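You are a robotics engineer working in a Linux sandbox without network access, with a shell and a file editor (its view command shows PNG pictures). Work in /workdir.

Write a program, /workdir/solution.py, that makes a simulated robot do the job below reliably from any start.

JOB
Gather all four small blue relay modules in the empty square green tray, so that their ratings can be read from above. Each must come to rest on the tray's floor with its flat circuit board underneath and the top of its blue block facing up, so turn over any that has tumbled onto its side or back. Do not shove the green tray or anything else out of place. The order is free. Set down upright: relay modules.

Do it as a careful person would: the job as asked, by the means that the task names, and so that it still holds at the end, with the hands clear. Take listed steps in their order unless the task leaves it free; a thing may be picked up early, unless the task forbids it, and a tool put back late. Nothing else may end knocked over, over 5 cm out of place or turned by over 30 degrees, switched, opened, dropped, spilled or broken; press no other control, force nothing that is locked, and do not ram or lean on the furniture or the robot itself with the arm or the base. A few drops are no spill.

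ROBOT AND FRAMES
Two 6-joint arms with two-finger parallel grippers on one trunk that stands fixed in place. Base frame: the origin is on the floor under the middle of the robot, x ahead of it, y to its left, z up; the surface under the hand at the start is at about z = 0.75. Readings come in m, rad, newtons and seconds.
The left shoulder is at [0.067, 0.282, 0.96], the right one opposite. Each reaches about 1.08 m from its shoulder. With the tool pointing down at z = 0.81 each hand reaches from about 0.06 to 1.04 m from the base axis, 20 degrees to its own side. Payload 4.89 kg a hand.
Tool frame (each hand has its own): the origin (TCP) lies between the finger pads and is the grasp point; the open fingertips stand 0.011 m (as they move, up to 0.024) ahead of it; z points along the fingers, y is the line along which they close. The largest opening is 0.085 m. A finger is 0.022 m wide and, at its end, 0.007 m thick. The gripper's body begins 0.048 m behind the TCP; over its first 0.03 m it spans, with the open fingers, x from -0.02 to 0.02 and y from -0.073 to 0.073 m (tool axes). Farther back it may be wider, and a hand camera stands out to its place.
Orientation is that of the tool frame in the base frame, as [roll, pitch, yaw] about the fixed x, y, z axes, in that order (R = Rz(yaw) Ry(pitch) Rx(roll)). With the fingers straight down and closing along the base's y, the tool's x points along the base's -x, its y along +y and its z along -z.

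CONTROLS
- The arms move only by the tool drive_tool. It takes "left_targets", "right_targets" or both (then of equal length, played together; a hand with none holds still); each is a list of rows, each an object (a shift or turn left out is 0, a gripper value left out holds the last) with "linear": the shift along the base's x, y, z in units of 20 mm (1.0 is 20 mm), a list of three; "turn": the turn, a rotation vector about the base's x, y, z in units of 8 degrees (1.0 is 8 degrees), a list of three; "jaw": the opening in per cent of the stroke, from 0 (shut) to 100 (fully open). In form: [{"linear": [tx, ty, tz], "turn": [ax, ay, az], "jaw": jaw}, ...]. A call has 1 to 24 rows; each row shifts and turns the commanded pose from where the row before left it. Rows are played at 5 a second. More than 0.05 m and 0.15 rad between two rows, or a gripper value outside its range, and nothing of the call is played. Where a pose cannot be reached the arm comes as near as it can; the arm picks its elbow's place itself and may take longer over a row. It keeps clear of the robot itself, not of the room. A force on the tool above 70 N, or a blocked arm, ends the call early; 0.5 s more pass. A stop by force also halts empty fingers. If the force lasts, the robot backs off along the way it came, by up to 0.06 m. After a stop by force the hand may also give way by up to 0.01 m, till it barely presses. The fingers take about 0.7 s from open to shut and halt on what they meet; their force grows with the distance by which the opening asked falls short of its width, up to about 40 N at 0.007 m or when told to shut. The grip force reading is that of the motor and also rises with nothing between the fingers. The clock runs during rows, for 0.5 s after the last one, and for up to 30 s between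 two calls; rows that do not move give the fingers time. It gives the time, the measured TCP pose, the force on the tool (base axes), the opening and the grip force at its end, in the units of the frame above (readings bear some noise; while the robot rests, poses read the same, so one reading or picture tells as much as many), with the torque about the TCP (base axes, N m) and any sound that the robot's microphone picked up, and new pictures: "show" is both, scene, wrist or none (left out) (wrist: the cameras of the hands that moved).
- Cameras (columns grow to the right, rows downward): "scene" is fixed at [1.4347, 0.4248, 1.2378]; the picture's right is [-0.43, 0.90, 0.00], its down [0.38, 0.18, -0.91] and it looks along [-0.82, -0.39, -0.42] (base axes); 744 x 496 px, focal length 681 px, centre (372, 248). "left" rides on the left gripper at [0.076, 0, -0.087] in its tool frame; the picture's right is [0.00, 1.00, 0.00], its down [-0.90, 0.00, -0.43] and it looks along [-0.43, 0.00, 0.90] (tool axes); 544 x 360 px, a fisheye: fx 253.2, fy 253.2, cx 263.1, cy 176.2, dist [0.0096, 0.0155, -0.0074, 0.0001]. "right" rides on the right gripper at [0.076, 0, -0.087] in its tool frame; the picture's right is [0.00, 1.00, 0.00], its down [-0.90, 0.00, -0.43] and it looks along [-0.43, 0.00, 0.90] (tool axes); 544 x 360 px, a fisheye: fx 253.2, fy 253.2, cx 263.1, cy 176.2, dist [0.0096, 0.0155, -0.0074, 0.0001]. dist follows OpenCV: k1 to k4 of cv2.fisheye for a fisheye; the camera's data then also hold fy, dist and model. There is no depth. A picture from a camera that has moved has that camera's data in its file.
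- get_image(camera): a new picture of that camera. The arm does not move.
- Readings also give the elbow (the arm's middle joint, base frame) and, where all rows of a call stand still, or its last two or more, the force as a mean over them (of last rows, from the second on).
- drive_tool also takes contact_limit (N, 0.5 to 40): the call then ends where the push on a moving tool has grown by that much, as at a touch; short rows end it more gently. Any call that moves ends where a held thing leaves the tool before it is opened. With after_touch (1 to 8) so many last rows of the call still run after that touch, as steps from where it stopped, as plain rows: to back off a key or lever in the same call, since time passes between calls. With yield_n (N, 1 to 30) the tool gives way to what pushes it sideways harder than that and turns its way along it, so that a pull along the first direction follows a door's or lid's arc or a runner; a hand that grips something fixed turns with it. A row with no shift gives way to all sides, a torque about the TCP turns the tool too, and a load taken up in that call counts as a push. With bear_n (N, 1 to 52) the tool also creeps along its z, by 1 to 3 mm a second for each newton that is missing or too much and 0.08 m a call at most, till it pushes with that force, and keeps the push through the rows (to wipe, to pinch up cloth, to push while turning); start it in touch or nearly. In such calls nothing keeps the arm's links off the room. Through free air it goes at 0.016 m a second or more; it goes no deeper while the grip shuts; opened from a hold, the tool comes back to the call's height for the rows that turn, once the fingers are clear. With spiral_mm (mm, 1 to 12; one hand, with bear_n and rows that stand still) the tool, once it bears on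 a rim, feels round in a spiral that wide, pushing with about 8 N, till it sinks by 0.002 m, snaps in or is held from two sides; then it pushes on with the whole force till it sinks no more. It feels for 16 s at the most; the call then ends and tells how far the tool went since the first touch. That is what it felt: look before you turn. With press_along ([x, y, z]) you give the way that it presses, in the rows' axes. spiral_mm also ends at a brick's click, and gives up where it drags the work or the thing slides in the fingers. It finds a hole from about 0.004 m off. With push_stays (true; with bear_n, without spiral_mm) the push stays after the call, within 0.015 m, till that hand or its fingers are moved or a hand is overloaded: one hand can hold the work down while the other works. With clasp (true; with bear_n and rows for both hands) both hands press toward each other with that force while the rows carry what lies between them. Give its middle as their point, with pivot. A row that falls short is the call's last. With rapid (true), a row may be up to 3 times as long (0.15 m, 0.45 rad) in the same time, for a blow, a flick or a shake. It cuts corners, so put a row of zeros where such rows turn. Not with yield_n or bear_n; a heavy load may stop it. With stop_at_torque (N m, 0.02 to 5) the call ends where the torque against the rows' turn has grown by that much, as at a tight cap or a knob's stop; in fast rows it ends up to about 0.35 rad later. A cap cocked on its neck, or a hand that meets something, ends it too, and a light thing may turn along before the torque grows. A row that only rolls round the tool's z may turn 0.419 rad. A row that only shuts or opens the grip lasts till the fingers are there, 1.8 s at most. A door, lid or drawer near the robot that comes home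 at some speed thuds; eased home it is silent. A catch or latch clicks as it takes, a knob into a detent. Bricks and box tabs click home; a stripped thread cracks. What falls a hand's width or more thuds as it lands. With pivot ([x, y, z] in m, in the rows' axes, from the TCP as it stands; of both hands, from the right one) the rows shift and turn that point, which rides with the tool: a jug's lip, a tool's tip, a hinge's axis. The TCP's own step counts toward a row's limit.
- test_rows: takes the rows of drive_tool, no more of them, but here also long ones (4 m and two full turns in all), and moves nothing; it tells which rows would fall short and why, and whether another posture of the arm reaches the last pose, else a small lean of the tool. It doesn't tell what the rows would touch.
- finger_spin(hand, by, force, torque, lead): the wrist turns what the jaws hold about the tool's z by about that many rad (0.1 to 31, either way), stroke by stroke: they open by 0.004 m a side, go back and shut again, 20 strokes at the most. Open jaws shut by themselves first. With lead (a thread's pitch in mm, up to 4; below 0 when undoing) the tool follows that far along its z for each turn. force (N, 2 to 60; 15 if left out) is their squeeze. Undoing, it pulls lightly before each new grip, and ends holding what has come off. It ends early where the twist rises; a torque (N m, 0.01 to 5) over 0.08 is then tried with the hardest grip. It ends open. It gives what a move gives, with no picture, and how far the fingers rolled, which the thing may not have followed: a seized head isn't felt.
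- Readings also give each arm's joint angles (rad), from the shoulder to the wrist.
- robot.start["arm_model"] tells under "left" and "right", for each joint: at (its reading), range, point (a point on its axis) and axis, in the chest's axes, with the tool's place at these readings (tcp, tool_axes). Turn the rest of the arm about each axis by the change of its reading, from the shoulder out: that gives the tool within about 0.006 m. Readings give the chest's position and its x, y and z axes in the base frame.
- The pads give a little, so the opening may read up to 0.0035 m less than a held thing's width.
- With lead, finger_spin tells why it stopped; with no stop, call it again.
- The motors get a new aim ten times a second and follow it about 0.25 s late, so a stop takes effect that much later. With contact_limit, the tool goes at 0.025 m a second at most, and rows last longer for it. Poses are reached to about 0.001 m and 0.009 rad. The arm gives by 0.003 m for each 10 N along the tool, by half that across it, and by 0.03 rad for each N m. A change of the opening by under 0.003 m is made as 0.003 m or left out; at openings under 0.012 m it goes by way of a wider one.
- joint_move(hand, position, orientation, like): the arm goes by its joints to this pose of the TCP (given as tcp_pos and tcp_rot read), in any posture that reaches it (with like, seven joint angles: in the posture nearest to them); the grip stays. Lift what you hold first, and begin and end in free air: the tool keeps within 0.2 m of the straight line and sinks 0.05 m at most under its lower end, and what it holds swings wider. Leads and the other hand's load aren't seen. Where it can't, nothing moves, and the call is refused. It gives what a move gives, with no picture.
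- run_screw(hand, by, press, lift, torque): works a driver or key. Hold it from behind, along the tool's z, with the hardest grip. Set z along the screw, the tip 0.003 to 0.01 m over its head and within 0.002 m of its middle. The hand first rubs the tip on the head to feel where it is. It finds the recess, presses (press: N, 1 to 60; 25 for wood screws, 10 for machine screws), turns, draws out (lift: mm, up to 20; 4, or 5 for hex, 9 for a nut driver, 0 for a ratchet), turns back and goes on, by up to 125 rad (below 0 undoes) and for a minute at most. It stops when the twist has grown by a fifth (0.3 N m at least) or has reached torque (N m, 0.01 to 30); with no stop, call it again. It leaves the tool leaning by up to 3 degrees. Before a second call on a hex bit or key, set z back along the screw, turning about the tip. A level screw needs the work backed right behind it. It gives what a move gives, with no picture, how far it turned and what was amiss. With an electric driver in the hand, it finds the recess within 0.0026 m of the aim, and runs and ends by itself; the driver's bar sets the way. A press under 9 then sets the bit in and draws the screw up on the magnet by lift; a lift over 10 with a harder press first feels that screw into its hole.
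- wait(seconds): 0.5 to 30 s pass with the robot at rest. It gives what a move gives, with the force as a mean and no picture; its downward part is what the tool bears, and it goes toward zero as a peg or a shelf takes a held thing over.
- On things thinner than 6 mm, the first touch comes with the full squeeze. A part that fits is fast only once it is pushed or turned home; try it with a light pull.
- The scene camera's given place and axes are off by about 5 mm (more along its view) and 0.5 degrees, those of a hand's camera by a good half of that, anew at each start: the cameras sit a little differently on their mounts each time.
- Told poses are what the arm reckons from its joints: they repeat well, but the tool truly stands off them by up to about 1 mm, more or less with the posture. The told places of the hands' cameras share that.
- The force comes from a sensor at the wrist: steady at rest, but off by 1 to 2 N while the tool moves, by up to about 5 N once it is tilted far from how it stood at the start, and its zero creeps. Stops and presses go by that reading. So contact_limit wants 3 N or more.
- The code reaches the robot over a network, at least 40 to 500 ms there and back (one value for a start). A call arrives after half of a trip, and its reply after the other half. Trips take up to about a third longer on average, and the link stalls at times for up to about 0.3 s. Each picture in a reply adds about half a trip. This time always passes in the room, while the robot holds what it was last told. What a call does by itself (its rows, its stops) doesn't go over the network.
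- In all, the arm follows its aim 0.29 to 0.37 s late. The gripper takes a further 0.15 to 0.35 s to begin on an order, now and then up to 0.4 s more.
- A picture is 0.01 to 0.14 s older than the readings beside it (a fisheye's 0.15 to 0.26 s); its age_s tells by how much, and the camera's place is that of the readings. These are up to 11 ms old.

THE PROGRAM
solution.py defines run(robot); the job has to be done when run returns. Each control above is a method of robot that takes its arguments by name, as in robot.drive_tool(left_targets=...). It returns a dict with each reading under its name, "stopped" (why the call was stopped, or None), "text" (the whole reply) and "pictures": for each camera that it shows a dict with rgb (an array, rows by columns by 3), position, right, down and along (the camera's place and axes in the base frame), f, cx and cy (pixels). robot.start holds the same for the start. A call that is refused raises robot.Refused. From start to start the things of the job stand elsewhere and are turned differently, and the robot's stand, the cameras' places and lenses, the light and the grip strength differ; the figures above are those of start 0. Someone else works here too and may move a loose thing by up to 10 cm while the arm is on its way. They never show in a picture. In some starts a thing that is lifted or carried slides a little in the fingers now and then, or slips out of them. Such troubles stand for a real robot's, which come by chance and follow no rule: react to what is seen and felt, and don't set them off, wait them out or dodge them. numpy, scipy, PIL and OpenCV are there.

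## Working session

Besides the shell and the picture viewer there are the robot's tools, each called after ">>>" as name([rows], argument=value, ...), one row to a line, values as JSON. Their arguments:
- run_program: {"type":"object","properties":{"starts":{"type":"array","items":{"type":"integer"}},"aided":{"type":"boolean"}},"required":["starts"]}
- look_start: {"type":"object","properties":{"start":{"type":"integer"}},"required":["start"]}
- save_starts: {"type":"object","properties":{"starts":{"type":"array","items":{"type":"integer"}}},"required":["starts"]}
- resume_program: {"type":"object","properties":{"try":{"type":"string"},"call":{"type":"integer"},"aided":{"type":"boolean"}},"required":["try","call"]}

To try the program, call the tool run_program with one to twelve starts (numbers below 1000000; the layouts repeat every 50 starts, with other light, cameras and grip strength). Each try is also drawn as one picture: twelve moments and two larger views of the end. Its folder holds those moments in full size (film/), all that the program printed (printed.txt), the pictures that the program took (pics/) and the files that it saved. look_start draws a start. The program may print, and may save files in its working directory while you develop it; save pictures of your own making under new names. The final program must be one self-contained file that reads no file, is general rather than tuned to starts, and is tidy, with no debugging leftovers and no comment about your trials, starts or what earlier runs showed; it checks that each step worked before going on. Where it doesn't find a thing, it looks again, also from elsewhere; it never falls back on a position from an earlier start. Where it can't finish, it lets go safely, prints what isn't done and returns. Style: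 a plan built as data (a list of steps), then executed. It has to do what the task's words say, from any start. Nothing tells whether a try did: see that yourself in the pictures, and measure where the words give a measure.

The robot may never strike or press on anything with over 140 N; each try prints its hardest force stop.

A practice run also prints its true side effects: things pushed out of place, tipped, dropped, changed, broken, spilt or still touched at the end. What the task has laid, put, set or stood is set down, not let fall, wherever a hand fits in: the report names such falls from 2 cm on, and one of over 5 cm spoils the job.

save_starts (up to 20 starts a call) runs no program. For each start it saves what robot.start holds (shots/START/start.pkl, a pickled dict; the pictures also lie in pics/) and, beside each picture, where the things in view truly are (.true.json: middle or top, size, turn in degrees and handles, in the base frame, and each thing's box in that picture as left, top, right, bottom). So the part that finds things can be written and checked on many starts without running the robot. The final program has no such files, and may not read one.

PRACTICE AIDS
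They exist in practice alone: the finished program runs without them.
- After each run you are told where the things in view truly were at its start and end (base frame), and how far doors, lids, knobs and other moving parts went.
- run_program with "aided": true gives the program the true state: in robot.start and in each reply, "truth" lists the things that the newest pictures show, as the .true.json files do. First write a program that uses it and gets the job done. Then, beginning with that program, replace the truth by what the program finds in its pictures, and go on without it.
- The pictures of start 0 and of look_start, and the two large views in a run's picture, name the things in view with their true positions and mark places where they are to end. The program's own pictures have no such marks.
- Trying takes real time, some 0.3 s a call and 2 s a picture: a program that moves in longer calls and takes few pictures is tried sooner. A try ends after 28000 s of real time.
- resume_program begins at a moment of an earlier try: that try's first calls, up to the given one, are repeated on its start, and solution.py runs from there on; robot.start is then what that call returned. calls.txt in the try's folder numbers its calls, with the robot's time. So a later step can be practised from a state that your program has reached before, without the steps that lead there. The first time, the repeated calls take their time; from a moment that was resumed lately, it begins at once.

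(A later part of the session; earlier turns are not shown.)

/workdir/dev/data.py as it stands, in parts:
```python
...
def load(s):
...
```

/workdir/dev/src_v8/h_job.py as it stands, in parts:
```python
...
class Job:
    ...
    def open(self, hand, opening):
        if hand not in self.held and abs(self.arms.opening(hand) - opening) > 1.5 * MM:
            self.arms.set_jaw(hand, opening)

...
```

```bash
cd /workdir && cat src/f_arms.py src/g_plan.py
```

```text
# ---------------------------------------------------------------------------- arms

SHOULDERS = {"left": np.array([0.06, 0.42, 0.96]), "right": np.array([0.06, -0.42, 0.96])}
UPPER_ARM, FOREARM, WRIST_OFFSET, WRIST_LINK, TOOL_LENGTH = 0.425, 0.392, 0.134, 0.1, 0.242
WIDE_OPEN = 0.085


class Setback(Exception):
    """A step didn't work out, so the rest of its plan is void."""


class Posture:
    """How an arm stands with its TCP at a point and its fingers along a direction."""

    def __init__(self, hand, point, along):
        self.shoulder, self.point, self.along = SHOULDERS[hand], point, along
        wrist = point - TOOL_LENGTH * along
        way, offset = wrist - self.shoulder, -np.sign(self.shoulder[1]) * WRIST_OFFSET
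        heading = np.arctan2(way[1], way[0]) - np.arcsin(offset / max(norm(way[:2]), WRIST_OFFSET))
        self.hinge = np.array([-np.sin(heading), np.cos(heading), 0])
        self.inward = unit(np.cross(self.hinge, along))
        self.wrist_joints = np.cumsum([wrist, WRIST_LINK * self.inward, -offset * self.hinge], axis=0)
        self.stretch = norm(self.wrist_joints[-1] - self.shoulder)

    def reaches(self):
        return 0.2 < self.stretch < UPPER_ARM + FOREARM - 6 * MM

    def elbow(self):
        cosine = (UPPER_ARM ** 2 + self.stretch ** 2 - FOREARM ** 2) / (2 * UPPER_ARM * self.stretch)
        raised = turn(self.hinge, -np.arccos(min(cosine, 1)))
        return self.shoulder + UPPER_ARM * raised @ unit(self.wrist_joints[-1] - self.shoulder)

    def roll(self, R):
        """The angle of the last joint, which can't turn past half a turn either way."""
        return np.arctan2(np.cross(self.inward, R[:, 0]) @ self.along, self.inward @ R[:, 0])

    def tool(self, roll):
        x = turn(self.along, roll) @ self.inward
        return Pose(self.point, np.column_stack([x, np.cross(self.along, x), self.along]))


def posture_at(hand, tool):
    return Posture(hand, tool.p, tool.R[:, 2])


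def line(hand, start, end, step=0.04):
    """Poses along a straight line; the hand turns the way round that its last joint allows."""
    ends = np.array([np.r_[tool.p, tool.R[:, 2], posture_at(hand, tool).roll(tool.R)] for tool in (start, end)])
    for count in range(int(norm(end.p - start.p) / step) + 1, 200):
        poses = [Posture(hand, state[:3], unit(state[3:6])).tool(state[6]) for state in np.linspace(*ends, count + 1)]
        if all(one.near(other, 0.05, 8) for one, other in zip(poses, poses[1:])):
            return poses[1:]
    raise Setback(f"the {hand} wrist can't turn that way")


class Arms:
    """Drives the arms along lists of poses and keeps their latest readings."""

    def __init__(self, robot):
        self.robot, self.reply = robot, robot.start
        self.aims = {hand: self.tool(hand) for hand in HANDS}

    def tool(self, hand):
        return Pose(np.array(self.reply[f"{hand}_tcp_pos"], float),
                    Rotation.from_euler("xyz", self.reply[f"{hand}_tcp_rot"]).as_matrix())

    def opening(self, hand):
        return float(np.clip(self.reply[f"{hand}_gripper_width"], 0, WIDE_OPEN))

    def call(self, **arguments):
        try:
            self.reply = self.robot.drive_tool(**arguments)
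        except self.robot.Refused as refusal:
            raise Setback(f"a move was refused: {refusal}") from refusal

    def follow(self, paths, **options):
        """Lead each hand through its poses. Returns why it was stopped on the way, if it was."""
        length = max(len(path) for path in paths.values())
        for first in range(0, length, 24):
            targets, ends = {}, {}
            for hand, path in paths.items():
                poses = [self.aims[hand], *(path + path[-1:] * length)[first:min(first + 24, length)]]
                ends[hand] = poses[-1]
                targets[f"{hand}_targets"] = [{"linear": ((after.p - before.p) / 0.02).tolist(),
                                               "turn": (np.degrees(turn_between(before.R, after.R)) / 8).tolist()}
                                              for before, after in zip(poses, poses[1:])]
            self.call(**targets, **options)
            for hand, end in ends.items():
                # Rows add to the robot's own aim, which is told nowhere: keep the copy near the readings.
                tool = self.tool(hand)
                lag = np.r_[end.p - tool.p, turn_between(tool.R, end.R)]
                arrived = not self.reply["stopped"] and tool.near(end, 5 * MM, 3)
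                self.aims[hand] = tool.nudged(0.6 * lag) if arrived else tool
            if self.reply["stopped"]:
                break
        return self.reply["stopped"]

    def set_jaw(self, hand, opening):
        self.call(**{f"{hand}_targets": [{"jaw": float(np.clip(100 * opening / WIDE_OPEN, 0, 100))}]})

    def look(self, *hands):
        """A view from each of these hands, once the arms have come to rest."""
        self.reply = self.robot.wait(seconds=0.5)
        return [View(self.robot.get_image(camera=hand)["pictures"][hand], hand, self.tool(hand), self.opening(hand))
                for hand in hands]


# ---------------------------------------------------------------------------- keeping clear

MODULE_POINTS = surface_points([SOLDER_PINS, TERMINAL, BLOCK], 5 * MM)
WRIST_UNDERSIDE = 0.045 * np.array([-Z] + [turn(Z, k * np.pi / 5) @ turn(Y, dip) @ X
                                           for dip in (0, 0.5, 1.0) for k in range(10)])


@lru_cache(maxsize=None)
def hand_points(opening_mm):
    """Points on either pad and on the rest of the hand, in the tool frame."""
    boxes = finger_boxes(opening_mm * MM)
    return (surface_points(boxes[:2], 4 * MM), surface_points(boxes[2:4], 4 * MM),
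            surface_points(boxes[4:] + HAND_FITTINGS, 13 * MM))


def arm_points(hand, tool, opening):
    """Points on either pad, on the rest of the hand, and on the wrist and forearm."""
    posture = posture_at(hand, tool)
    joints = [tool(-0.135 * Z), *posture.wrist_joints, (posture.wrist_joints[-1] + posture.elbow()) / 2]
    middles = np.vstack([np.linspace(a, b + 0.15 * (b - a), 4) for a, b in zip(joints, joints[1:])])
    return [*map(tool, hand_points(round(opening / MM))), (middles[:, None] + WRIST_UNDERSIDE).reshape(-1, 3)]


class HeightMap:
    """The heights of the obstacles, as they are and grown sideways and upward in steps."""

    STEP, MARGIN = 2 * MM, 20 * MM

    def __init__(self, points, boxes):
        heights = np.zeros(MAP_SIZE[::-1], np.uint8)
        for corners in sorted(boxes, key=lambda corners: corners[:, 2].max()):
            outline = ((corners[:, :2] - MAP_CORNER) / MM).round().astype(np.int32)
            cv2.fillConvexPoly(heights, cv2.convexHull(outline), (corners[:, 2].max() - TABLE) / MM)
        np.maximum.at(heights, self.cells(points), np.clip((points[:, 2] - TABLE) / MM, 0, 230).astype(np.uint8))
        levels = [heights]
        for _ in range(round(self.MARGIN / self.STEP)):
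            wider = cv2.dilate(levels[-1], disc(self.STEP / MM))
            levels.append(wider + (wider > 0) * np.uint8(self.STEP / MM))
        self.levels = np.dstack(levels)
        self.skyline = cv2.dilate(levels[-1], np.ones((35, 35), np.uint8))

    @staticmethod
    def cells(points):
        cells = np.clip(((points[..., :2] - MAP_CORNER) / MM + 0.5).astype(int), 0, np.subtract(MAP_SIZE, 1))
        return cells[..., 1], cells[..., 0]

    def crowding(self, points, wanted):
        """A cost for coming nearer to an obstacle than wanted."""
        clear = self.levels[self.cells(points)] < np.maximum((points[:, 2:] - TABLE) / MM, 1)
        gap, hits = clear.all(axis=0).sum() * self.STEP, (~clear[:, 0]).sum()
        return 4 * max(1 - gap / wanted, 0) ** 2 + 4 * np.log1p(hits)

    def rise_to_clear(self, points):
        """How far the points have to go up to keep a wide berth from the table and all on it."""
        tops = TABLE + np.maximum(self.skyline[self.cells(points)] * MM, self.MARGIN)
        return (tops - points[:, 2]).max()


# ---------------------------------------------------------------------------- choosing a move

Grip = namedtuple("Grip", "cost tool width opening")  # the tool's pose is in the module's frame
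Goal = namedtuple("Goal", "cost pose")
Move = namedtuple("Move", "cost hand module grip goal")

RELEASE_GAP = 6 * MM
MAX_LEAN = np.radians(68)
SLOTS = np.array([[x, y, 0] for x in (-18, 18) for y in (-22.2, 22.2)]) * MM
SOLID_PARTS = np.array([BOARD, TERMINAL, BLOCK])


def floor_cost(gap):
    """A cost for bringing the pads within that gap of the surface under a module."""
    return np.maximum(1 - gap / (6 * MM), 0) ** 2 * 0.6 + np.maximum(1 - gap / MM, 0)


def pad_reach(width, up):
    """How far the closed pads reach below the TCP; up is given in the tool's axes."""
    return -(pad_boxes(width) @ up).min()


def grips_along(axis, R, ups):
    """The grips of a tool turned by R, which closes along one of the module's axes."""
    sides, depths = np.arange(-15, 16, 1.5) * MM, np.arange(-12, 12, 0.5) * MM
    sides += BLOCK.mean(axis=0) @ R[:, 0]
    spans = np.sort(SOLID_PARTS[:, [0, 7], axis])

    def covered(slack, lift=np.zeros(3)):
        """The area of each part that a pad covers, for each place of its tip."""
        areas = []
        for low, high in SOLID_PARTS[:, [0, 7]]:
            shares = np.insert(np.indices((12, 12)).reshape(2, -1).T + 0.5, axis, 0, axis=1) / 12
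            x, _, z = ((low + shares * (high - low) - lift) @ R).T
            count = (abs(x - sides[:, None]) < 11 * MM + slack).astype(float) @ (z[:, None] < depths + slack)
            areas.append(count / len(x) * np.delete(high - low, axis).prod())
        return np.dstack(areas)

    surely, maybe = covered(-1.5 * MM), covered(2 * MM) > 0
    passed = sum(covered(2 * MM, height * MM * up) for up in ups for height in (0, 8, 16)) > 0
    best = {}
    for (i, j), parts in ((ij, maybe[ij]) for ij in zip(*np.nonzero(surely.any(axis=2)))):
        ends = spans[parts, 0].min(), spans[parts, 1].max()
        area = min(surely[i, j, abs(spans[:, k] - ends[k]) < 0.5 * MM].sum() for k in (0, 1))
        if area == 0:
            continue
        width, middle = ends[1] - ends[0], np.mean(ends)
        tool = Pose(R @ [sides[i], 0, depths[j] - fingertip(width)] + middle * R[:, 1], R)
        gaps = [tool.p @ up - pad_reach(width, up @ R) - (MODULE_CORNERS @ up).min() for up in ups]
        shallow = max(1 - np.sqrt(surely[i, j] @ (1, 0.4, 1)) / (13 * MM), 0)
        cost = 24 * shallow ** 2 + 2 * np.exp(-np.sqrt(area) / (3 * MM)) + sum(map(floor_cost, gaps))
        grip = Grip(cost, tool, width, 2 * abs(spans[passed[i, j]] - middle).max() + RELEASE_GAP)
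        if gaps[0] > MM and cost < best.get((i // 2, ends), (10,))[0]:
            best[i // 2, ends] = grip
    return list(best.values())


def grip_families(ups):
    """Lists of like grips for a module whose up direction, in its own frame, is one now and another later."""
    for axis, closing in enumerate(np.eye(3)):
        if abs(ups @ closing).max() > 0.65:
            continue
        down = -unit(ups.sum(axis=0) * (1 - closing))
        for lean in np.radians([0, 5, -5, 10, -10, 15, -15, 22, -22, 30, -30, 40, -40]):
            along = turn(closing, lean) @ down
            if (ups @ -along).min() < np.cos(MAX_LEAN - 0.1):
                continue
            tight = grips_along(axis, np.column_stack([np.cross(closing, along), closing, along]), ups)
            grips = [grip._replace(cost=grip.cost + extra, opening=grip.opening + wider * MM)
                     for grip in tight for extra, wider in ((0.9, 1), (0, 9))]
            yield grips
            yield [grip._replace(tool=grip.tool @ Pose(np.zeros(3), turn(Z, np.pi))) for grip in grips]


def pose_cost(heights, hand, tool, opening, blocked):
    """What speaks against having a hand there: what it comes near or has met before, its lean and stretch."""
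    posture, lean = posture_at(hand, tool), np.arccos(min(-tool.R[2, 2], 1))
    above = posture_at(hand, tool.shifted(0.1 * Z))
    roll = abs(posture.roll(tool.R))
    if lean > MAX_LEAN or roll > 2.9 or not (posture.reaches() and above.reaches()):
        return np.inf
    groups = arm_points(hand, tool, opening)
    lowest = min(points[:, 2].min() for points in groups[2:]) - TABLE
    return (sum(heights.crowding(points, wanted * MM) for points, wanted in zip(groups, (6, 6, 18, 22)))
            + (4 * max(1 - lowest / (18 * MM), 0)) ** 2 + 2 * sum(tool.near(other, 12 * MM, 20) for other in blocked)
            + lean ** 2 + 0.05 * roll + 0.5 * above.stretch + ramp(above.stretch, 0.78, 0.82))


def best_goal(heights, hand, held, opening, goals, blocked, bound=np.inf):
    """The cheapest goal, with its whole cost, for a module held like that; None if none is under the bound."""
    best, grip = None, held.inverse()
    for goal in goals:
        if goal.cost < bound:
            tool = goal.pose @ grip
            gap = tool.p[2] - pad_reach(opening, tool.R[2]) - underside(goal.pose)
            cost = goal.cost + floor_cost(gap) + pose_cost(heights, hand, tool, opening, blocked)
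            if cost < bound:
                best, bound = Goal(cost, goal.pose), cost
    return best


def best_move(heights, module, goals, blocked):
    """The cheapest way to take a module to one of the goals."""
    best, rests = Move(np.inf, None, module, None, None), {}
    for goal in sorted(goals, key=lambda goal: goal.cost):
        rests.setdefault(tuple(goal.pose.R[2].round(3)), []).append(goal)
    for up, goals in rests.items():
        if goals[0].cost >= best.cost:
            break
        picks = []
        for grips, hand in itertools.product(grip_families(np.array([module.R[2], up])), HANDS):
            pick = Move(best.cost - goals[0].cost, hand, module, None, None)
            for grip in sorted(grips, key=lambda grip: grip.cost):
                if grip.cost < pick.cost:
                    cost = grip.cost + pose_cost(heights, hand, module @ grip.tool, grip.opening, blocked)
                    pick = pick._replace(cost=cost, grip=grip) if cost < pick.cost else pick
            picks += [pick] if pick.grip else []
        for pick in sorted(picks, key=lambda pick: pick.cost):
            goal = best_goal(heights, pick.hand, pick.grip.tool.inverse(), pick.grip.width + RELEASE_GAP,
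                             goals, blocked, best.cost - pick.cost)
            if goal:
                best = pick._replace(cost=pick.cost + goal.cost, goal=goal.pose)
    return best


def way_out(heights, hand, tool, held, opening):
    """The short lift, straight or slanted, that takes a gripped module best away from what it could catch on."""
    points = (tool @ held)(MODULE_POINTS)

    def cost(aside):
        shifts = [share * (aside + up) for share in (0.3, 0.65, 1)]
        return (np.mean([pose_cost(heights, hand, tool.shifted(shift), opening, []) for shift in shifts])
                + heights.crowding(points + aside + up / 2, 16 * MM) + 10 * norm(aside))

    up, ahead = 14 * MM * Z, 16 * MM * unit(tool.R[:, 1] * (1, 1, 0))
    return up + min([np.zeros(3)] + [turn(Z, k * np.pi / 2) @ ahead for k in range(4)], key=cost)


def spaced_out(goals, distance, count):
    """The cheapest goals that differ from each other."""
    return distinct(sorted(goals, key=lambda goal: goal.cost), distance, 20, count)


def tray_goals(heights, tray):
    """Places in the tray: its free slots, and at a higher cost wherever else a module fits in."""
    goals, nudges = [], np.arange(-12, 21, 2) * MM
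    for slot, dx, dy, quarter in itertools.product(SLOTS, nudges, nudges, (0, 1)):
        pose = tray @ standing(turn(Z, quarter * np.pi / 2), slot - np.sign(slot) * (dx, dy, 0), TRAY_FLOOR)
        crowding = heights.crowding(pose(MODULE_POINTS), 6 * MM)
        if crowding < 2:
            off_slot = np.hypot(dx, dy) / MM + 15 * quarter
            goals.append(Goal(crowding + np.interp(off_slot, (0, 2, 6, 40), (0, 1, 8, 10)), pose))
    return [Goal(cost, pose.nudged(np.r_[0, 0, 0, angle * Z]))
            for cost, pose in spaced_out(goals, 1.5 * MM, 8) + spaced_out(goals, 8 * MM, 10) for angle in (0, np.pi)]


def work_left(R):
    """A cost for the moves that a module lying like that on the table still needs."""
    return 7 + 12 * round(tilt(R) / 90)


def table_goals(heights, bare, near):
    """Roomy places on the bare table near the given points, for every way but on end."""
    free = bare & (heights.levels[..., 2] == 0)
    room = cv2.distanceTransform(free.astype(np.uint8), cv2.DIST_L2, 5)[::15, ::15] * MM
    spots = []
    for row, column in np.argwhere(room > 25 * MM):
        place = np.r_[MAP_CORNER + 15 * MM * np.array([column, row]), TABLE]
        cost = 3 * max(1 - room[row, column] / 0.06, 0) + sum(3 * norm(place - point) for point in near)
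        spots.append(Goal(cost, Pose(place, np.eye(3))))
    return [Goal(cost + work_left(rest), standing(turn(Z, k * np.pi / 6) @ rest, spot.p, TABLE))
            for cost, spot in spaced_out(spots, 0.05, 5) for rest in RESTS[:4] for k in range(12)]
```

```bash
cd /workdir && cat src/h_job.py; cat dev/build.sh dev/trace.py dev/drop.py
```

```text
# ---------------------------------------------------------------------------- plans

MODULE_COUNT = 4
MAX_PLANS, MAX_SURVEYS = 50, 5
HOVER = 28 * MM
TOUCH_N = 4.0
SURVEY_HEIGHT, LOOK_HEIGHT = TABLE + 0.23, TABLE + 0.14
OTHER_HAND = dict(zip(HANDS, HANDS[::-1]))


def inspecting(hand, place):
    """Like every plan, a list of steps: each is the name of a method of Job, and its arguments."""
    return [("park", OTHER_HAND[hand]),
            ("inspect", hand, place)]


def picking(hand, module, grip):
    return [("park", OTHER_HAND[hand]),
            ("travel", hand, (module @ grip.tool).shifted(HOVER * Z), grip.opening),
            ("centre_over_module", hand, module, grip),
            ("lower", hand),
            ("close", hand, module, grip),
            ("draw_out", hand),
            ("lift", hand)]


def placing(hand, goal):
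    return [("park", OTHER_HAND[hand]),
            ("carry", hand, goal),
            ("centre_over_goal", hand, goal),
            ("set_down", hand),
            ("release", hand),
            ("lift", hand),
            ("inspect", hand, goal.p)]


def finishing(loaded_hands):
    letting_go = [(action, hand) for hand in loaded_hands for action in ("sink", "release", "lift")]
    return letting_go + [("park", hand) for hand in HANDS]


def pulled_into_reach(hand, tools):
    """The poses, shifted toward the shoulder together until the arm reaches them all."""
    inward = unit((SHOULDERS[hand] - tools[0].p) * (1, 1, 0))
    while max(posture_at(hand, tool).stretch for tool in tools) > UPPER_ARM + FOREARM - 10 * MM:
        tools = [tool.shifted(5 * MM * inward) for tool in tools]
    return tools


def survey_stops(facing):
    """Poses for both hands that zigzag along three lanes, the cameras looking inward (1) or outward (-1)."""
    stops = []
    for lane, y in enumerate((0.2, 0.02, -0.16)):
        for k, x in enumerate(np.linspace(0.44, 0.86, 7)[::(-1) ** lane]):
            tools = [Pose(np.array([x, y + 0.27 * side + 0.025 * (-1) ** k, SURVEY_HEIGHT]),
                          turn(Z, -side * facing * np.pi / 2) @ POINTING_DOWN) for side in (1, -1)]
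            stops.append({hand: pulled_into_reach(hand, [tool])[0] for hand, tool in zip(HANDS, tools)})
    return stops


def raised_to(tool, height):
    return tool.shifted(max(height - tool.p[2], 0) * Z)


# ---------------------------------------------------------------------------- what is known

class Bench:
    """What has been seen and learnt of the things on the table."""

    def __init__(self):
        self.tray = None
        self.modules = []  # the poses of those that aren't held
        self.inspected = []  # the poses that come from a close look
        self.placed = []  # the poses in which a module was set down
        self.decoys = []  # places where a close look showed no module
        self.blocked = []  # tool poses on the way to which the hand met something
        self.obstacles = np.zeros((0, 3))
        self.bare = np.zeros(MAP_SIZE[::-1], bool)

    def others(self, module):
        return [other for other in self.modules if other is not module]

    def map_from(self, views, anew):
        """Map all that stands on the table, other than the tray and the modules."""
        tops = [TopView(view) for view in views]
        if anew:
            self.obstacles, self.bare = np.zeros((0, 3)), bare_table(tops)
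        self.obstacles = np.vstack([self.obstacles, stereo_points(tops)])
        for module in self.modules:
            self.obstacles = self.obstacles[~within(module, MODULE, (8 if anew else 4.5) * MM, self.obstacles)]
        if self.tray:
            self.obstacles = self.obstacles[~within(self.tray, TRAY * (1, 1, 3), 8 * MM, self.obstacles)]

    def heights(self, without=None):
        walls = self.tray(TRAY_WALLS) if self.tray else []
        return HeightMap(self.obstacles, [*boxes_of(self.others(without)), *walls])

    def update_tray(self, tray):
        """Keep the slots as they were; at first they point to the farther shoulder. Tells if the tray moved."""
        far = max(SHOULDERS.values(), key=lambda shoulder: norm(shoulder - tray.p))
        old, way = self.tray, self.tray.R[:, 1] if self.tray else tray.p - far
        R = max((turn(Z, k * np.pi / 2) @ tray.R for k in range(4)), key=lambda R: R[:, 1] @ way)
        tray = Pose(tray.p, R)
        moved = old is not None and not old.near(tray, 10 * MM, 5)
        if moved:
            self.modules = [tray @ old.inverse() @ pose if self.in_tray(pose.p) else pose for pose in self.modules]
        self.tray = tray
        return moved

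    def in_tray(self, point):
        return self.tray is not None and within(self.tray, TRAY, 0.005, np.r_[point[:2], TABLE])

    def seated(self, module):
        """Whether a module stands upright on the tray's floor."""
        local = self.tray.inverse() @ module
        return (tilt(local.R) < 8 and underside(local) < TRAY_FLOOR + 4 * MM
                and abs(local(MODULE_CORNERS)[:, :2]).max() < TRAY_INSIDE + 3 * MM)

    def as_placed(self, module):
        return any(module.near(pose, 8 * MM, 20) for pose in self.placed)

    def settled(self, module):
        """Whether a module is seated where it leaves room for the others."""
        local = self.tray.inverse() @ module
        in_slot = norm((local.p - SLOTS)[:, :2]).min() < 5 * MM and abs(local.R[1, 1]) > 0.98
        return self.seated(module) and (in_slot or self.as_placed(module))

    def goals(self, heights, place, below=np.inf):
        """Where a module can go from a place: the tray, or the table in ways that leave less work than that."""
        on_table = table_goals(heights, self.bare, [place, self.tray.p])
        goals = tray_goals(heights, self.tray) + [goal for goal in on_table if work_left(goal.pose.R) < below]
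        return sorted(goals, key=lambda goal: goal.cost)

    def next_move(self):
        """The move that gains the most for its cost; a stray in the tray comes first."""
        moves = []
        for module in itertools.filterfalse(self.settled, self.modules):
            heights = self.heights(without=module)
            below = work_left(module.R) if self.as_placed(module) and not self.in_tray(module.p) else np.inf
            moves.append(best_move(heights, module, self.goals(heights, module.p, below), self.blocked))
        return min((move for move in moves if move.grip), default=None,
                   key=lambda move: move.cost - work_left(move.module.R) - 8 * self.in_tray(move.module.p))


# ---------------------------------------------------------------------------- doing the job

class Job:
    """Makes one plan after another from what is known, and executes their steps."""

    def __init__(self, robot):
        self.arms, self.bench = Arms(robot), Bench()
        self.mounts = {}  # each camera's offset from its told place
        self.held = {}  # for a loaded hand, the module's pose in its tool frame
        self.doubts = []  # a hand and a place that it should look at
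        self.surveys, self.tray_lost = 0, True

    def missing(self):
        return MODULE_COUNT - len(self.bench.modules) - len(self.held)

    def gathered(self):
        bench = self.bench
        return 0 if self.tray_lost else sum(bench.seated(m) and m in bench.inspected for m in bench.modules)

    def next_plan(self):
        """The steps to take next; none if the job is done or nothing more can be done."""
        bench = self.bench
        if self.doubts:
            return inspecting(*self.doubts.pop())
        if (self.tray_lost or self.missing()) and self.surveys < MAX_SURVEYS:
            return [("survey",)]
        if self.tray_lost or self.gathered() == MODULE_COUNT:
            return []
        for hand, held in self.held.items():
            heights, opening = bench.heights(), self.arms.opening(hand) + RELEASE_GAP
            goals = bench.goals(heights, self.arms.tool(hand).p)
            goal = best_goal(heights, hand, held, opening, goals, bench.blocked)
            return placing(hand, goal.pose) if goal else []
        for module in bench.modules:
            if bench.in_tray(module.p) and module not in bench.inspected:
                return inspecting(min(HANDS, key=lambda hand: norm(SHOULDERS[hand] - module.p)), module.p)
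        move = bench.next_move()
        if move is None:
            return []
        if move.module not in bench.inspected:
            return inspecting(move.hand, move.module.p)
        return picking(move.hand, move.module, move.grip) + placing(move.hand, move.goal)

    def execute(self, plan):
        """Take the steps in turn, until one of them doesn't work out."""
        for action, *arguments in plan:
            try:
                getattr(self, action)(*arguments)
            except Setback as setback:
                print(f"{action}: {setback}")
                return

    # Looking

    def view(self, hand, hide_load=True):
        return self.mounted(self.arms.look(hand)[0], hide_load)

    def mounted(self, view, hide_load=True):
        loaded = hide_load and view.hand in self.held
        view.mount(self.mounts[view.hand], self.held[view.hand](1.3 * MODULE) if loaded else ())
        return view

    def survey(self):
        """Sweep both cameras over the table and map it anew, from other angles than the last time."""
        arms, bench, views = self.arms, self.bench, []
        self.surveys += 1
        for hand in HANDS:
            self.go(hand, raised_to(arms.aims[hand], SURVEY_HEIGHT))
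            self.open(hand, WIDE_OPEN)
        for stop in survey_stops(facing=1 if self.surveys % 2 else -1):
            arms.follow({hand: line(hand, arms.aims[hand], tool) for hand, tool in stop.items()})
            views += arms.look(*HANDS)
        self.mounts = self.mounts or {hand: mount_offset([v for v in views if v.hand == hand]) for hand in HANDS}
        views = [self.mounted(view) for view in views]
        bench.modules = [module for module in bench.modules if bench.in_tray(module.p)]
        self.locate_tray(views)
        bench.modules += find_modules(views, bench.modules, self.missing(), bench.decoys)
        bench.map_from(views, anew=True)

    def locate_tray(self, views):
        tray = find_tray(views, boxes_of(self.bench.modules))
        self.tray_lost = tray is None
        return tray is not None and not self.bench.update_tray(tray)

    def look_around(self, hand, place):
        """Four close views of a place, from as low as the things around it allow."""
        aim, heights = self.arms.aims[hand], self.bench.heights()
        roll = np.copysign(np.pi / 2, posture_at(hand, aim).roll(aim.R))
        over = Posture(hand, np.r_[place[:2], LOOK_HEIGHT], -Z).tool(roll)
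        square = np.array([[20, 55, 0], [20, -55, 0], [-60, -55, 0], [-60, 55, 0]]) * MM
        stops = pulled_into_reach(hand, [Pose(corner, over.R) for corner in over(square)])
        round_trip = [tool for a, b in zip(stops, stops[1:] + stops[:1]) for tool in line(hand, a, b)]
        height = max(self.clear_height(heights, hand, tool, WIDE_OPEN) for tool in round_trip) + 0.01
        stops = pulled_into_reach(hand, [raised_to(stop, height) for stop in stops])
        self.travel(hand, stops[0], WIDE_OPEN)
        views = []
        for stop in stops:
            self.go(hand, stop)
            views.append(self.view(hand))
        return views

    def inspect(self, hand, place):
        """Look closely at a place, and believe what shows there."""
        bench = self.bench
        at_tray = bench.in_tray(place)
        place = bench.tray.p if at_tray else place
        views = self.look_around(hand, place)
        if at_tray and not self.locate_tray(views):
            raise Setback("the tray is no longer where it was")
        for module in [module for module in bench.modules if norm((module.p - place)[:2]) < 0.045
                       or at_tray and bench.in_tray(module.p)]:
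            bench.modules.remove(module)
            pose, match = module_at(views, module.p, bench.modules)
            if match > GOOD_MATCH:
                bench.modules.append(pose)
                bench.inspected.append(pose)
            else:
                bench.decoys.append(module.p)
        bench.modules += find_modules(views, bench.modules, self.missing(), bench.decoys)
        bench.map_from(views, anew=False)

    # Moving

    def clear_height(self, heights, hand, tool, opening):
        """The lowest height of the TCP at which the arm and its load keep well clear of everything."""
        points = arm_points(hand, tool, self.arms.opening(hand)) + arm_points(hand, tool, opening)
        if hand in self.held:
            points.append((tool @ self.held[hand])(MODULE_POINTS))
        return tool.p[2] + heights.rise_to_clear(np.vstack(points))

    def follow(self, hand, path, **options):
        """Lead a hand along a path; only a move with a contact limit may end early."""
        if all(self.arms.aims[hand].near(tool, 0.3 * MM, 0.3) for tool in path):
            return
        stopped = self.arms.follow({hand: path}, **options)
        if hand in self.held and stopped:
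            self.arms.set_jaw(hand, 0)
        if hand in self.held and self.arms.opening(hand) < 8 * MM:
            self.doubts.append((hand, (self.arms.tool(hand) @ self.held.pop(hand)).p))
            raise Setback("the module slipped out of the fingers")
        if stopped and not options:
            raise Setback(stopped)

    def go(self, hand, goal, step=0.04, **options):
        self.follow(hand, line(hand, self.arms.aims[hand], goal, step), **options)

    def feel_to(self, hand, goal, step):
        """Go to a pose, stopping at a touch. Returns how far above it the hand ends."""
        self.go(hand, goal, step, contact_limit=TOUCH_N)
        return self.arms.aims[hand].p[2] - goal.p[2]

    def back_off(self, hand, goal, reason):
        self.bench.blocked.append(goal)
        self.doubts.append((hand, goal.p))
        self.lift(hand)
        raise Setback(reason)

    def open(self, hand, opening):
        if hand not in self.held and abs(self.arms.opening(hand) - opening) > 1.5 * MM:
            self.arms.set_jaw(hand, opening)

    def travel(self, hand, goal, opening):
        """Go up, across and down to a pose, feeling the way down where room is scarce. A load is carried low."""
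        heights, start = self.bench.heights(), self.arms.aims[hand]
        step, climb, spare = (0.02, 0.02, 0.005) if hand in self.held else (0.04, 0, 0.03)
        path = [start, *line(hand, start, goal, step)]
        clear = np.array([self.clear_height(heights, hand, tool, opening) for tool in path])
        path = [raised_to(tool, spare + (clear - climb * abs(np.arange(len(path)) - row)).max())
                for row, tool in enumerate(path)]
        self.go(hand, path[0])
        self.open(hand, opening)
        self.follow(hand, path[1:])
        self.go(hand, raised_to(goal, clear[-1]))
        if self.feel_to(hand, goal, 4 * MM) > 5 * MM:
            self.back_off(hand, goal.shifted(-HOVER * Z), "the hand met something on its way down")

    def park(self, hand):
        place = SHOULDERS[hand] * (1, 1.4, 1) + (0.32, 0, 0.06)
        if norm(self.arms.aims[hand].p - place) > 0.02:
            self.travel(hand, Posture(hand, place, -Z).tool(0), WIDE_OPEN)

    def lift(self, hand):
        self.go(hand, self.arms.aims[hand].shifted(HOVER * Z), 8 * MM)

    # Picking

    def centre_over_module(self, hand, module, grip):
        seen, match = track([self.view(hand)], MODULE, module, boxes_of(self.bench.others(module)))
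        if match < FAIR_MATCH or not seen.near(module, 7 * MM, 8):
            self.doubts.append((hand, module.p))
            raise Setback("the module is no longer where it was")
        self.go(hand, (seen @ grip.tool).shifted(HOVER * Z))

    def lower(self, hand):
        goal = self.arms.aims[hand].shifted(-HOVER * Z)
        if self.feel_to(hand, goal, 2.5 * MM) > 2.5 * MM:
            self.back_off(hand, goal, "the fingers met something before they were around the module")

    def close(self, hand, module, grip):
        self.arms.set_jaw(hand, 0)
        if not 11 * MM < self.arms.opening(hand) < min(grip.opening - 2 * MM, 43 * MM):
            self.open(hand, grip.opening)
            self.back_off(hand, module @ grip.tool, "the fingers didn't close on a module")
        self.bench.modules.remove(module)
        self.held[hand] = grip.tool.inverse()

    def draw_out(self, hand):
        aim = self.arms.aims[hand]
        shift = way_out(self.bench.heights(), hand, aim, self.held[hand], self.arms.opening(hand))
        self.feel_to(hand, aim.shifted(shift), 3 * MM)

    # Placing

    def carry(self, hand, goal):
        self.travel(hand, (goal @ self.held[hand].inverse()).shifted(HOVER * Z), self.arms.opening(hand))

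    def centre_over_goal(self, hand, goal):
        bench = self.bench
        if bench.in_tray(goal.p):
            seen, match = track([self.view(hand)], TRAY, bench.tray, boxes_of(bench.modules))
            if match < GOOD_MATCH or not seen.near(bench.tray, 9 * MM, 5):
                self.doubts.append((hand, bench.tray.p))
                raise Setback("the tray doesn't show as it should")
            goal = seen @ bench.tray.inverse() @ goal
        self.go(hand, (goal @ self.held[hand].inverse()).shifted(HOVER * Z))

    def set_down(self, hand):
        """Lower the module until it touches, which it must not do too early."""
        goal = self.arms.aims[hand].shifted(-HOVER * Z)
        if self.feel_to(hand, goal.shifted(-7 * MM * Z), 1.5 * MM) > 18 * MM:
            self.back_off(hand, goal, "the module met something above its place")

    def sink(self, hand):
        """Lower the load onto whatever lies under it."""
        aim = self.arms.aims[hand]
        self.feel_to(hand, aim.shifted((TABLE - aim.p[2]) * Z), 3 * MM)

    def release(self, hand):
        pose = self.arms.tool(hand) @ self.held.pop(hand)
        self.open(hand, self.arms.opening(hand) + RELEASE_GAP)
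        self.bench.modules.append(pose)
        self.bench.placed.append(pose)


def run(robot):
    job = Job(robot)
    for _ in range(MAX_PLANS):
        plan = job.next_plan()
        if not plan:
            break
        job.execute(plan)
    job.execute(finishing(job.held))
    left = MODULE_COUNT - job.gathered()
    if job.tray_lost:
        print("Not done: the green tray wasn't found.")
    elif left:
        print(f"Not done: {left} of the relay modules aren't upright in the tray; {job.missing()} weren't found.")
    else:
        print("All four relay modules stand upright in the tray.")
#!/bin/bash
cd /workdir; cat src/[a-y]_*.py > solution.py; for f in "$@"; do cat dev/$f.py >> solution.py; done; python -m py_compile solution.py; rm -rf __pycache__

# ---- development trace
def _L(s): _LOG.append('%4d %5.0f %s'%(len(_R.log)-1,_R.t,s))
def _truth(pose):
    for n,k,r in _R.log[::-1]:
        if r.get('truth'):
            ts=[t for t in r['truth'] if t['name']=='relay module']
            if not ts: return ''
            t=min(ts,key=lambda t:norm(pose.p-t['centre']))
            return ' err %s yaw %.0f tilt %.0f'%(((pose.p-t['centre'])*1000).round(1),t['yaw'],t['tilt'])
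    return ''
def _wrap(name,fmt):
    f=globals()[name]
    def g(*a,**k):
        r=f(*a,**k); _L('   '+name+' '+fmt(r,*a,**k)); return r
    globals()[name]=g
_wrap('module_at',lambda r,*a:'none' if r[0] is None else '%s m %.2f'%(_p(r[0]),r[1])+_truth(r[0]))
_wrap('track',lambda r,v,sh,p,*a:'%s d %s %.1fdeg m %.2f'%('tray' if sh is TRAY else 'mod',((r[0].p-p.p)*1000).round(1),np.degrees(norm(turn_between(p.R,r[0].R))),r[1])+(' '+_p(r[0]) if sh is TRAY else _truth(r[0])))
_wrap('mount_offset',lambda r,*a:str((r*1000).round(1)))
_nm=Bench.next_move
def _nm2(s):
    m=_nm(s); _L('MOVE '+_mv(m,s.tray)); return m
Bench.next_move=_nm2
def _step(name):
    f=getattr(Job,name)
    def g(s,*a):
        try: f(s,*a)
        except Setback as e: _L('!! %s: %s'%(name,e)); raise
        if a: _L('%s %s tcp %s w %.1f F %s %s'%(name,a[0],s.arms.tool(a[0]).p.round(4),s.arms.opening(a[0])*1000,s.arms.reply[a[0]+'_contact_force'],'stop' if s.arms.reply['stopped'] else ''))
        if name in('survey','inspect'):
            b=s.bench
            if b.tray: _pickle.dump((b.obstacles.astype(np.float32),np.packbits(b.bare),[(m.p,m.R) for m in b.modules],(b.tray.p,b.tray.R)),open('world%d.pkl'%(len(_R.log)-1),'wb'))
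    setattr(Job,name,g)
for _n in ('survey','inspect','centre_over_module','lower','close','draw_out','carry','centre_over_goal','set_down','release'): _step(_n)
_fd=Job.feel_to
def _fd2(s,h,g,step):
    d=s.arms.aims[h].p[2]-g.p[2]; r=_fd(s,h,g,step)
    if d>0.002: _L('   feel %.1f -> %.1f'%(d*1000,r*1000))
    return r
Job.feel_to=_fd2
_np=Job.next_plan
_LIMIT=900
def _np2(s):
    if _R.t>_LIMIT: _L('time limit'); return []
    return _np(s)
Job.next_plan=_np2

# ---- development: let modules fall over the tray
_drops=[]; _cg=Job.centre_over_goal; _LIMIT=1100; MAX_SURVEYS=2
def _cg2(s,h,goal):
    b=s.bench; n=sum(b.in_tray(m.p) for m in b.modules)
    if b.in_tray(goal.p) and n>=1 and _drops.count(n)<(1 if n<3 else 3):
        _drops.append(n); rng=np.random.default_rng(int(_R.t*1000))
        tgt=[m for m in b.modules if b.in_tray(m.p)][rng.integers(n)].p
        p=np.r_[0.75*tgt[:2]+0.25*b.tray.p[:2]+rng.normal(0,0.008,2),TABLE+0.055]
        a=s.arms.aims[h]; r=posture_at(h,a).roll(a.R)
        R=turn(Z,np.sign(r)*rng.uniform(0,1.2))@(a@s.held[h]).R
        s.go(h,a.shifted(0.02*Z)); s.go(h,Pose(p,R)@s.held[h].inverse())
        s.arms.set_jaw(h,s.arms.opening(h)+0.015); _L('DROP %d'%n); s.go(h,s.arms.aims[h].shifted(0.03*Z))
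        s.doubts.append((h,p)); del s.held[h]; raise Setback('test drop')
    _cg(s,h,goal)
Job.centre_over_goal=_cg2
```

```bash
cd /workdir && cat dev/env.py dev/sub.py dev/t33.py dev/desc.py dev/rec.py dev/t23.py; ls dev runs; ls dev/set | wc -l
```

```text
import glob,sys,time
for _f in sorted(glob.glob('/workdir/src/[a-y]_*.py')): exec(compile(open(_f).read(),_f,'exec'))
from data import *
np.set_printoptions(precision=4,suppress=True,linewidth=170)
def mkview(p,hand,rd):
    tool=Pose(np.array(rd[hand+'_tcp_pos']),Rotation.from_euler('xyz',rd[hand+'_tcp_rot']).as_matrix())
    return View(p,hand,tool,rd[hand+'_gripper_width'])
def views(s):
    P,tr=load(s); V=[]
    for p in P:
        v=mkview(p,p['hand'],p['reading']); v.tag=p['tag']; V.append(v)
    return V,tr
def oldviews(run):
    V=[]
    for r in pickle.load(open(f'/workdir/runs/{run}/log.pkl','rb')):
        if r['cam']!='scene':
            v=mkview(r['pictures'][r['cam']],r['cam'],r['last']); v.tag=r['tag']; v.truth=r['truth']; V.append(v)
    return V
def tpose(t):
    R=turn(Z,np.radians(t['yaw']))
    if t['tilt']>45: R=turn(Z,np.radians(t['yaw']+180))@turn(Y,np.radians(-t['tilt']))
    return Pose(np.array(t['centre']),R)
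def wire(im,proj,boxes,k,off=(0,0),col=(255,255,0),cam=None):
    for b in boxes:
        uv=(proj(b)-off+0.5)*k-0.5
        for f in FACES:
            if cam is not None and (b[f].mean(0)-b.mean(0))@(cam-b[f].mean(0))<0: continue
            cv2.polylines(im,[(uv[f]*16).round().astype(np.int32)],True,col,1,cv2.LINE_AA,4)
def crop(v,c,r=40,k=4,pose=None,boxes=None):
    u=v.project(np.array(c)).round().astype(int)-r
    im=np.pad(v.rgb*np.where(v.visible,1,0.6)[...,None],((300,300),(300,300),(0,0)))[u[1]+300:u[1]+300+2*r,u[0]+300:u[0]+300+2*r].astype(np.uint8)
    im=cv2.resize(im,None,fx=k,fy=k,interpolation=cv2.INTER_CUBIC)
    if pose is not None: wire(im,v.project,pose(MODULE if boxes is None else boxes),k,u,cam=v.camera.p)
    return im
def cviews(s):
    V,tr=views(s)
    for h in HANDS:
        off=mount_offset([v for v in V if v.hand==h and v.tag=='survey'])
        for v in V:
            if v.hand==h: v.mount(off)
    return V,tr
def hmap(P,lo=(0.2,-0.6),hi=(1.25,0.6),cell=0.002):
    H=np.full((int((hi[0]-lo[0])/cell),int((hi[1]-lo[1])/cell)),-1.)
    ij=((P[:,:2]-lo)/cell).astype(int); ok=(ij>=0).all(1)&(ij<H.shape).all(1)
    np.maximum.at(H,tuple(ij[ok].T),P[ok,2]-TABLE)
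    return hcol(H)
def hcol(H):
    im=cv2.applyColorMap((np.sqrt(np.clip(H/0.18,0,1))*255).astype(np.uint8),cv2.COLORMAP_TURBO)[...,::-1].copy()
    im[H<0.004]=(190,190,190); im[H<-0.5]=255
    return im
def rlog(run): return pickle.load(open(glob.glob(f'/workdir/runs/{run}')[-1]+'/log.pkl','rb'))
def rviews(run,nsurvey=42):
    V=[];tr={}
    for i,(n,k,r) in enumerate(rlog(run)):
        if 'left_tcp_pos' in r: last=r
        for t in r.get('truth') or []: tr[(t['name'],tuple(t.get('centre',t.get('top'))))]=t
        if n=='get_image':
            v=mkview(r['pictures'][k['camera']],k['camera'],last); v.call=i; v.truth=r.get('truth'); V.append(v)
    for h in HANDS:
        off=mount_offset([v for v in V[:nsurvey] if v.hand==h])
        for v in V:
            if v.hand==h: v.mount(off)
    return V,list(tr.values())
exec(open('/workdir/dev/desc.py').read())
__all__=[n for n in dir() if not n.startswith('__')]
def looks(V):
    out=[];i=42
    while i+3<len(V):
        W=V[i:i+4]
        if all(v.hand==W[0].hand for v in W) and all(b.call-a.call==3 for a,b in zip(W,W[1:])): out.append(W); i+=4
        else: i+=1
    return out
def tmods(W):
    return list({tuple(t['centre']):t for v in W for t in v.truth if t['name']=='relay module'}.values())
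__all__=[n for n in dir() if not n.startswith('__')]
def world(run,call):
    o,b,ms,t=pickle.load(open(f'/workdir/runs/{run}/world{call}.pkl','rb'))
    B=Bench(); B.obstacles=o.astype(float); B.bare=np.unpackbits(b).reshape(MAP_SIZE[::-1])>0; B.modules=[Pose(*m) for m in ms]; B.tray=Pose(*t); return B
def wcalls(run): return sorted(int(f.split('world')[-1][:-4]) for f in glob.glob(f'/workdir/runs/{run}/world*.pkl'))
__all__=[n for n in dir() if not n.startswith('__')]
def case(name):
    o,T,tray=pickle.load(open(f'/workdir/dev/set/{name}.pkl','rb')); W=[]
    for d in o:
        l=d['lens']; p,R=d['told']
        v=View(dict(rgb=d['rgb'],f=l[0],fy=l[1],cx=l[2],cy=l[3],dist=l[4:],position=p,right=R[:,0],down=R[:,1],along=R[:,2]),d['hand'],Pose(*d['tool']),d['opening']); v.mount(d['off']); W.append(v)
    return W,T,tray and Pose(np.r_[tray['centre'][:2],TABLE],turn(Z,np.radians(tray['yaw'])))
def cases(survey=False): return [f.split('/')[-1][:-4] for f in sorted(glob.glob('/workdir/dev/set/*.pkl')) if f.endswith('_000.pkl')==survey]
def spot(W): return np.mean([v.tool.p for v in W],0)+0.02*W[0].tool.R[:,0]
__all__=[n for n in dir() if not n.startswith('__')]
def sub(f,a,b):
    f='/workdir/src/'+f
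    import glob
    f=glob.glob(f+'*')[0]
    s=open(f).read(); assert s.count(a)==1,(f,a,s.count(a)); open(f,'w').write(s.replace(a,b))
from env import *
import env
from multiprocessing import Pool
def one(c):
    W,T,tray=case(c); t0=time.process_time(); DBG.clear()
    if any(t['centre'][2]>0.82 for t in T): return
    sv=len(W)>4
    near=[t for t in T if sv or norm((spot(W)-t['centre'])[:2])<0.085]
    known=[tpose(t) for t in T if t not in near]
    F=find_modules(W,known,len(near),tray,[])
    s='%s %.0fs'%(c,time.process_time()-t0); bad=False; ims=[]
    for t in near:
        if not F: s+=' NONE'; bad=True; continue
        p=min(F,key=lambda p:norm(p.p-t['centre'])); e=norm(p.p-t['centre'])*1000
        yaw=(np.degrees(np.arctan2(p.R[1,0],p.R[0,0]))-t['yaw']+180)%360-180
        ok=e<4.5 and abs(tilt(p.R)-t['tilt'])<9 and (abs(yaw)<6 or abs(t['tilt']-90)<10 and abs(abs(yaw)-90)>80)
        s+=' | %se%.1f t%d/%.0f y%.0f m%.2f'%('' if ok else 'BAD ',e,t['tilt'],tilt(p.R),yaw,F[p]); bad|=not ok or F[p]<0.78
    if bad: s+='\n      '+' '.join('(%.2f %.2f %.2f)'%d for d in DBG[:9])
    return c,s,bad,[(p.p,p.R,m) for p,m in F.items()],time.process_time()-t0
if __name__=='__main__':
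    a=sys.argv[1]
    C=open('hard.txt').read().split() if a=='hard' else cases(True) if a=='survey' else cases() if a=='all' else [c for c in cases()+cases(True) if any(x in c for x in sys.argv[1:])]
    R=[r for r in Pool(2).map(one,C,1) if r]
    M=np.array([m for r in R for p,_,m in r[3]]); print(np.percentile(M,[0,2,10,50]).round(2))
    for r in R:
        if r[2] or len(R)<8: print(r[1])
    print(len(R),'cases',sum(r[2] for r in R),'bad; mean s %.1f'%np.mean([r[4] for r in R])); pickle.dump({r[0]:r[3] for r in R},open('t33.pkl','wb'))
def _p(pose): return '(%.4f %.4f %.4f yawY %.1f tilt %.0f)'%(*pose.p,np.degrees(np.arctan2(-pose.R[0,1],pose.R[1,1])),tilt(pose.R))
def _mv(m,tray):
    if not m or not m.grip: return 'no move'
    g=m.grip; a=m.module@g.tool; b=m.goal@g.tool; tip=g.tool(fingertip(g.width)*Z)*1000
    gap=lambda t,mod:(t.p[2]-pad_reach(g.width,t.R[2])-underside(mod))*1000
    return '%s cost %.2f %s grip %.2f ax %d w %.1f op %.1f tip %s lean %.0f/%.0f camz %.2f gaps %.1f/%.1f str %.3f/%.3f -> %s'%(_p(m.module),m.cost,m.hand,g.cost,abs(g.tool.R[:,1]).argmax(),g.width*1000,g.opening*1000,tip.round(1),180-tilt(a.R),180-tilt(b.R),a.R[2,0],gap(a,m.module),gap(b,m.goal),posture_at(m.hand,a).stretch,posture_at(m.hand,b).stretch,_p(tray.inverse()@m.goal) if norm(m.goal.p-tray.p)<0.06 else _p(m.goal))


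# ---- development recorder
import pickle as _pickle, time as _time, traceback as _tb
_LOG = []
class _Rec:
    def __init__(s, r): s.r = r; s.start = r.start; s.Refused = r.Refused; s.log = [('start', {}, _plain(r.start))]; s.t = 0
    def __getattr__(s, n):
        f = getattr(s.r, n)
        def g(**k):
            rep = f(**k); s.log.append((n, k, _plain(rep))); s.t = rep.get('time_s', s.t); return rep
        return g
def _plain(r):
    r = dict(r); r['pictures'] = {c: dict(p) for c, p in (r.get('pictures') or {}).items()}; return r
_real_run = run
def run(robot):
    global _R
    _R = _Rec(robot); t = _time.process_time()
    try: _real_run(_R)
    finally:
        _pickle.dump(_R.log, open('log.pkl', 'wb'))
        open('notes.txt', 'w').write('\n'.join(_LOG) + '\ncpu %.0f\n' % (_time.process_time() - t))
from env import *
ims=[]
for run in sys.argv[1:]:
    V,tr=rviews(run)
    t=[t for t in tr if t['name']=='pin tray' and 'centre' in t][0]
    tray=Pose(np.r_[t['centre'][:2],TABLE],turn(Z,np.pi/4)); seen=[]
    for v in V:
        if v.tool.p[2]<0.83 and norm((v.tool.p-tray.p)[:2])<0.05 and not any(v.tool.near(u,0.01,10) for u in seen):
            seen.append(v.tool)
            M=[tpose(t) for t in v.truth if t['name']=='relay module']
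            held=min(M,key=lambda m:norm(m.p-v.tool.p))
            v.mount(v.tool.R.T@(v.camera.p-v.told.p),(v.tool.inverse()@held)(1.3*MODULE))
            q,m=track([v],TRAY,tray.shifted([0.002,-0.002,0]),boxes_of(M))
            print(run,v.call,v.hand,(v.tool.R.T@(q.p-tray.p)*1000).round(1),'%.1f'%np.degrees(turn_between(tray.R,q.R)[2]),'m %.2f'%m)
            im=v.rgb.astype(np.uint8).copy(); wire(im,v.project,q(TRAY),1,cam=v.camera.p); ims.append(im[60:,80:460])
montage(ims[::3][:8],4,'a.png')
for run in sys.argv[1:]:
    V,tr=rviews(run)
    t=[t for t in tr if t['name']=='pin tray' and 'centre' in t][0]; seen=[]
    for W in [V[:42]]+looks(V):
        if len(W)>4 or norm((np.mean([v.tool.p for v in W],0)-t['centre'])[:2])<0.04 and not any(W[0].tool.near(u,0.01,10) for u in seen):
            seen.append(W[0].tool)
            q=find_tray(W,boxes_of([tpose(t) for t in tmods(W)]))
            print(run,W[0].call,W[0].hand,None if q is None else (((q.p-t['centre'])*1000)[:2].round(1),_p(q)[-18:]))
dev:
build.sh
calls.py
data.py
desc.py
drop.py
e.py
e1.py
e2.py
e3.py
e4.py
e5.py
env.py
hard.txt
mkset.py
mounts.pkl
moved.py
o1
o2
pile.py
rec.py
s_drag.py
set
src_v8
sub.py
t1.py
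t10.py
t11.py
t12.py
t13.py
t14.py
t15.py
t16.py
t17.py
t18.py
t19.py
t2.py
t20.py
t21.py
t22.py
t23.py
t24.py
t25.py
t26.py
t27.py
t28.py
t29.py
t3.py
t30.py
t31.py
t32.py
t33.out
t33.pkl
t33.py
t34.py
t35.py
t36.pkl
t36.py
t37.py
t38.py
t4.py
t5.py
t5b.py
t6.py
t7.py
t8.py
t9.py
trace.py
xlib.py

runs:
002_start0
003_start0
004_start1
004_start14
004_start15
004_start16
004_start4
004_start9
005_start51
005_start53
005_start58
005_start64
005_start65
006_start110
006_start15
006_start51
006_start59
006_start64
006_start66
007_start0
007_start15
007_start51
007_start64
008_start0
008_start15
008_start51
008_start59
008_start64
008_start66
011_start103
011_start111
011_start113
013_start102
013_start159
013_start160
013_start161
013_start166
252
```

```bash
cd /workdir/dev && export OMP_NUM_THREADS=1 && python t33.py 111 2>&1 | cut -c1-260; python - <<'E'
import pickle
R=pickle.load(open('t33.pkl','rb'))
for c,r in R.items(): print(c,[(p[:2].round(2).tolist(),round(m,2)) for p,_,m in r])
E
```

```text
[0.67 0.69 0.76 0.91]
011_start111_235 2s | e2.0 t0/0 y-0 m0.77
      (1.00 0.77 0.77)
011_start111_000 49s | e1.9 t0/9 y2 m0.67 | e0.3 t94/94 y-1 m0.90 | e0.6 t0/0 y-0 m0.92 | e0.8 t0/0 y-1 m0.85
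      (1.06 0.68 0.67) (1.00 0.92 0.92) (0.93 0.43 0.43) (0.90 0.40 0.42) (1.00 0.90 0.90) (0.73 0.67 0.67) (1.48 0.38 0.38) (1.04 0.35 0.35) (0.83 0.46 0.46)
9 cases 2 bad; mean s 6.6
011_start111_102 [([0.82, 0.33], np.float64(0.94))]
011_start111_136 [([0.67, 0.1], np.float64(0.95))]
011_start111_149 [([0.54, 0.0], np.float64(0.95))]
011_start111_180 [([0.67, 0.1], np.float64(0.95)), ([0.74, 0.11], np.float64(0.85))]
011_start111_195 []
011_start111_209 []
011_start111_222 []
011_start111_235 [([0.88, -0.28], np.float64(0.77))]
011_start111_000 [([0.82, 0.33], np.float64(0.92)), ([0.64, -0.02], np.float64(0.9)), ([0.54, 0.0], np.float64(0.85)), ([0.88, -0.28], np.float64(0.67))]
```

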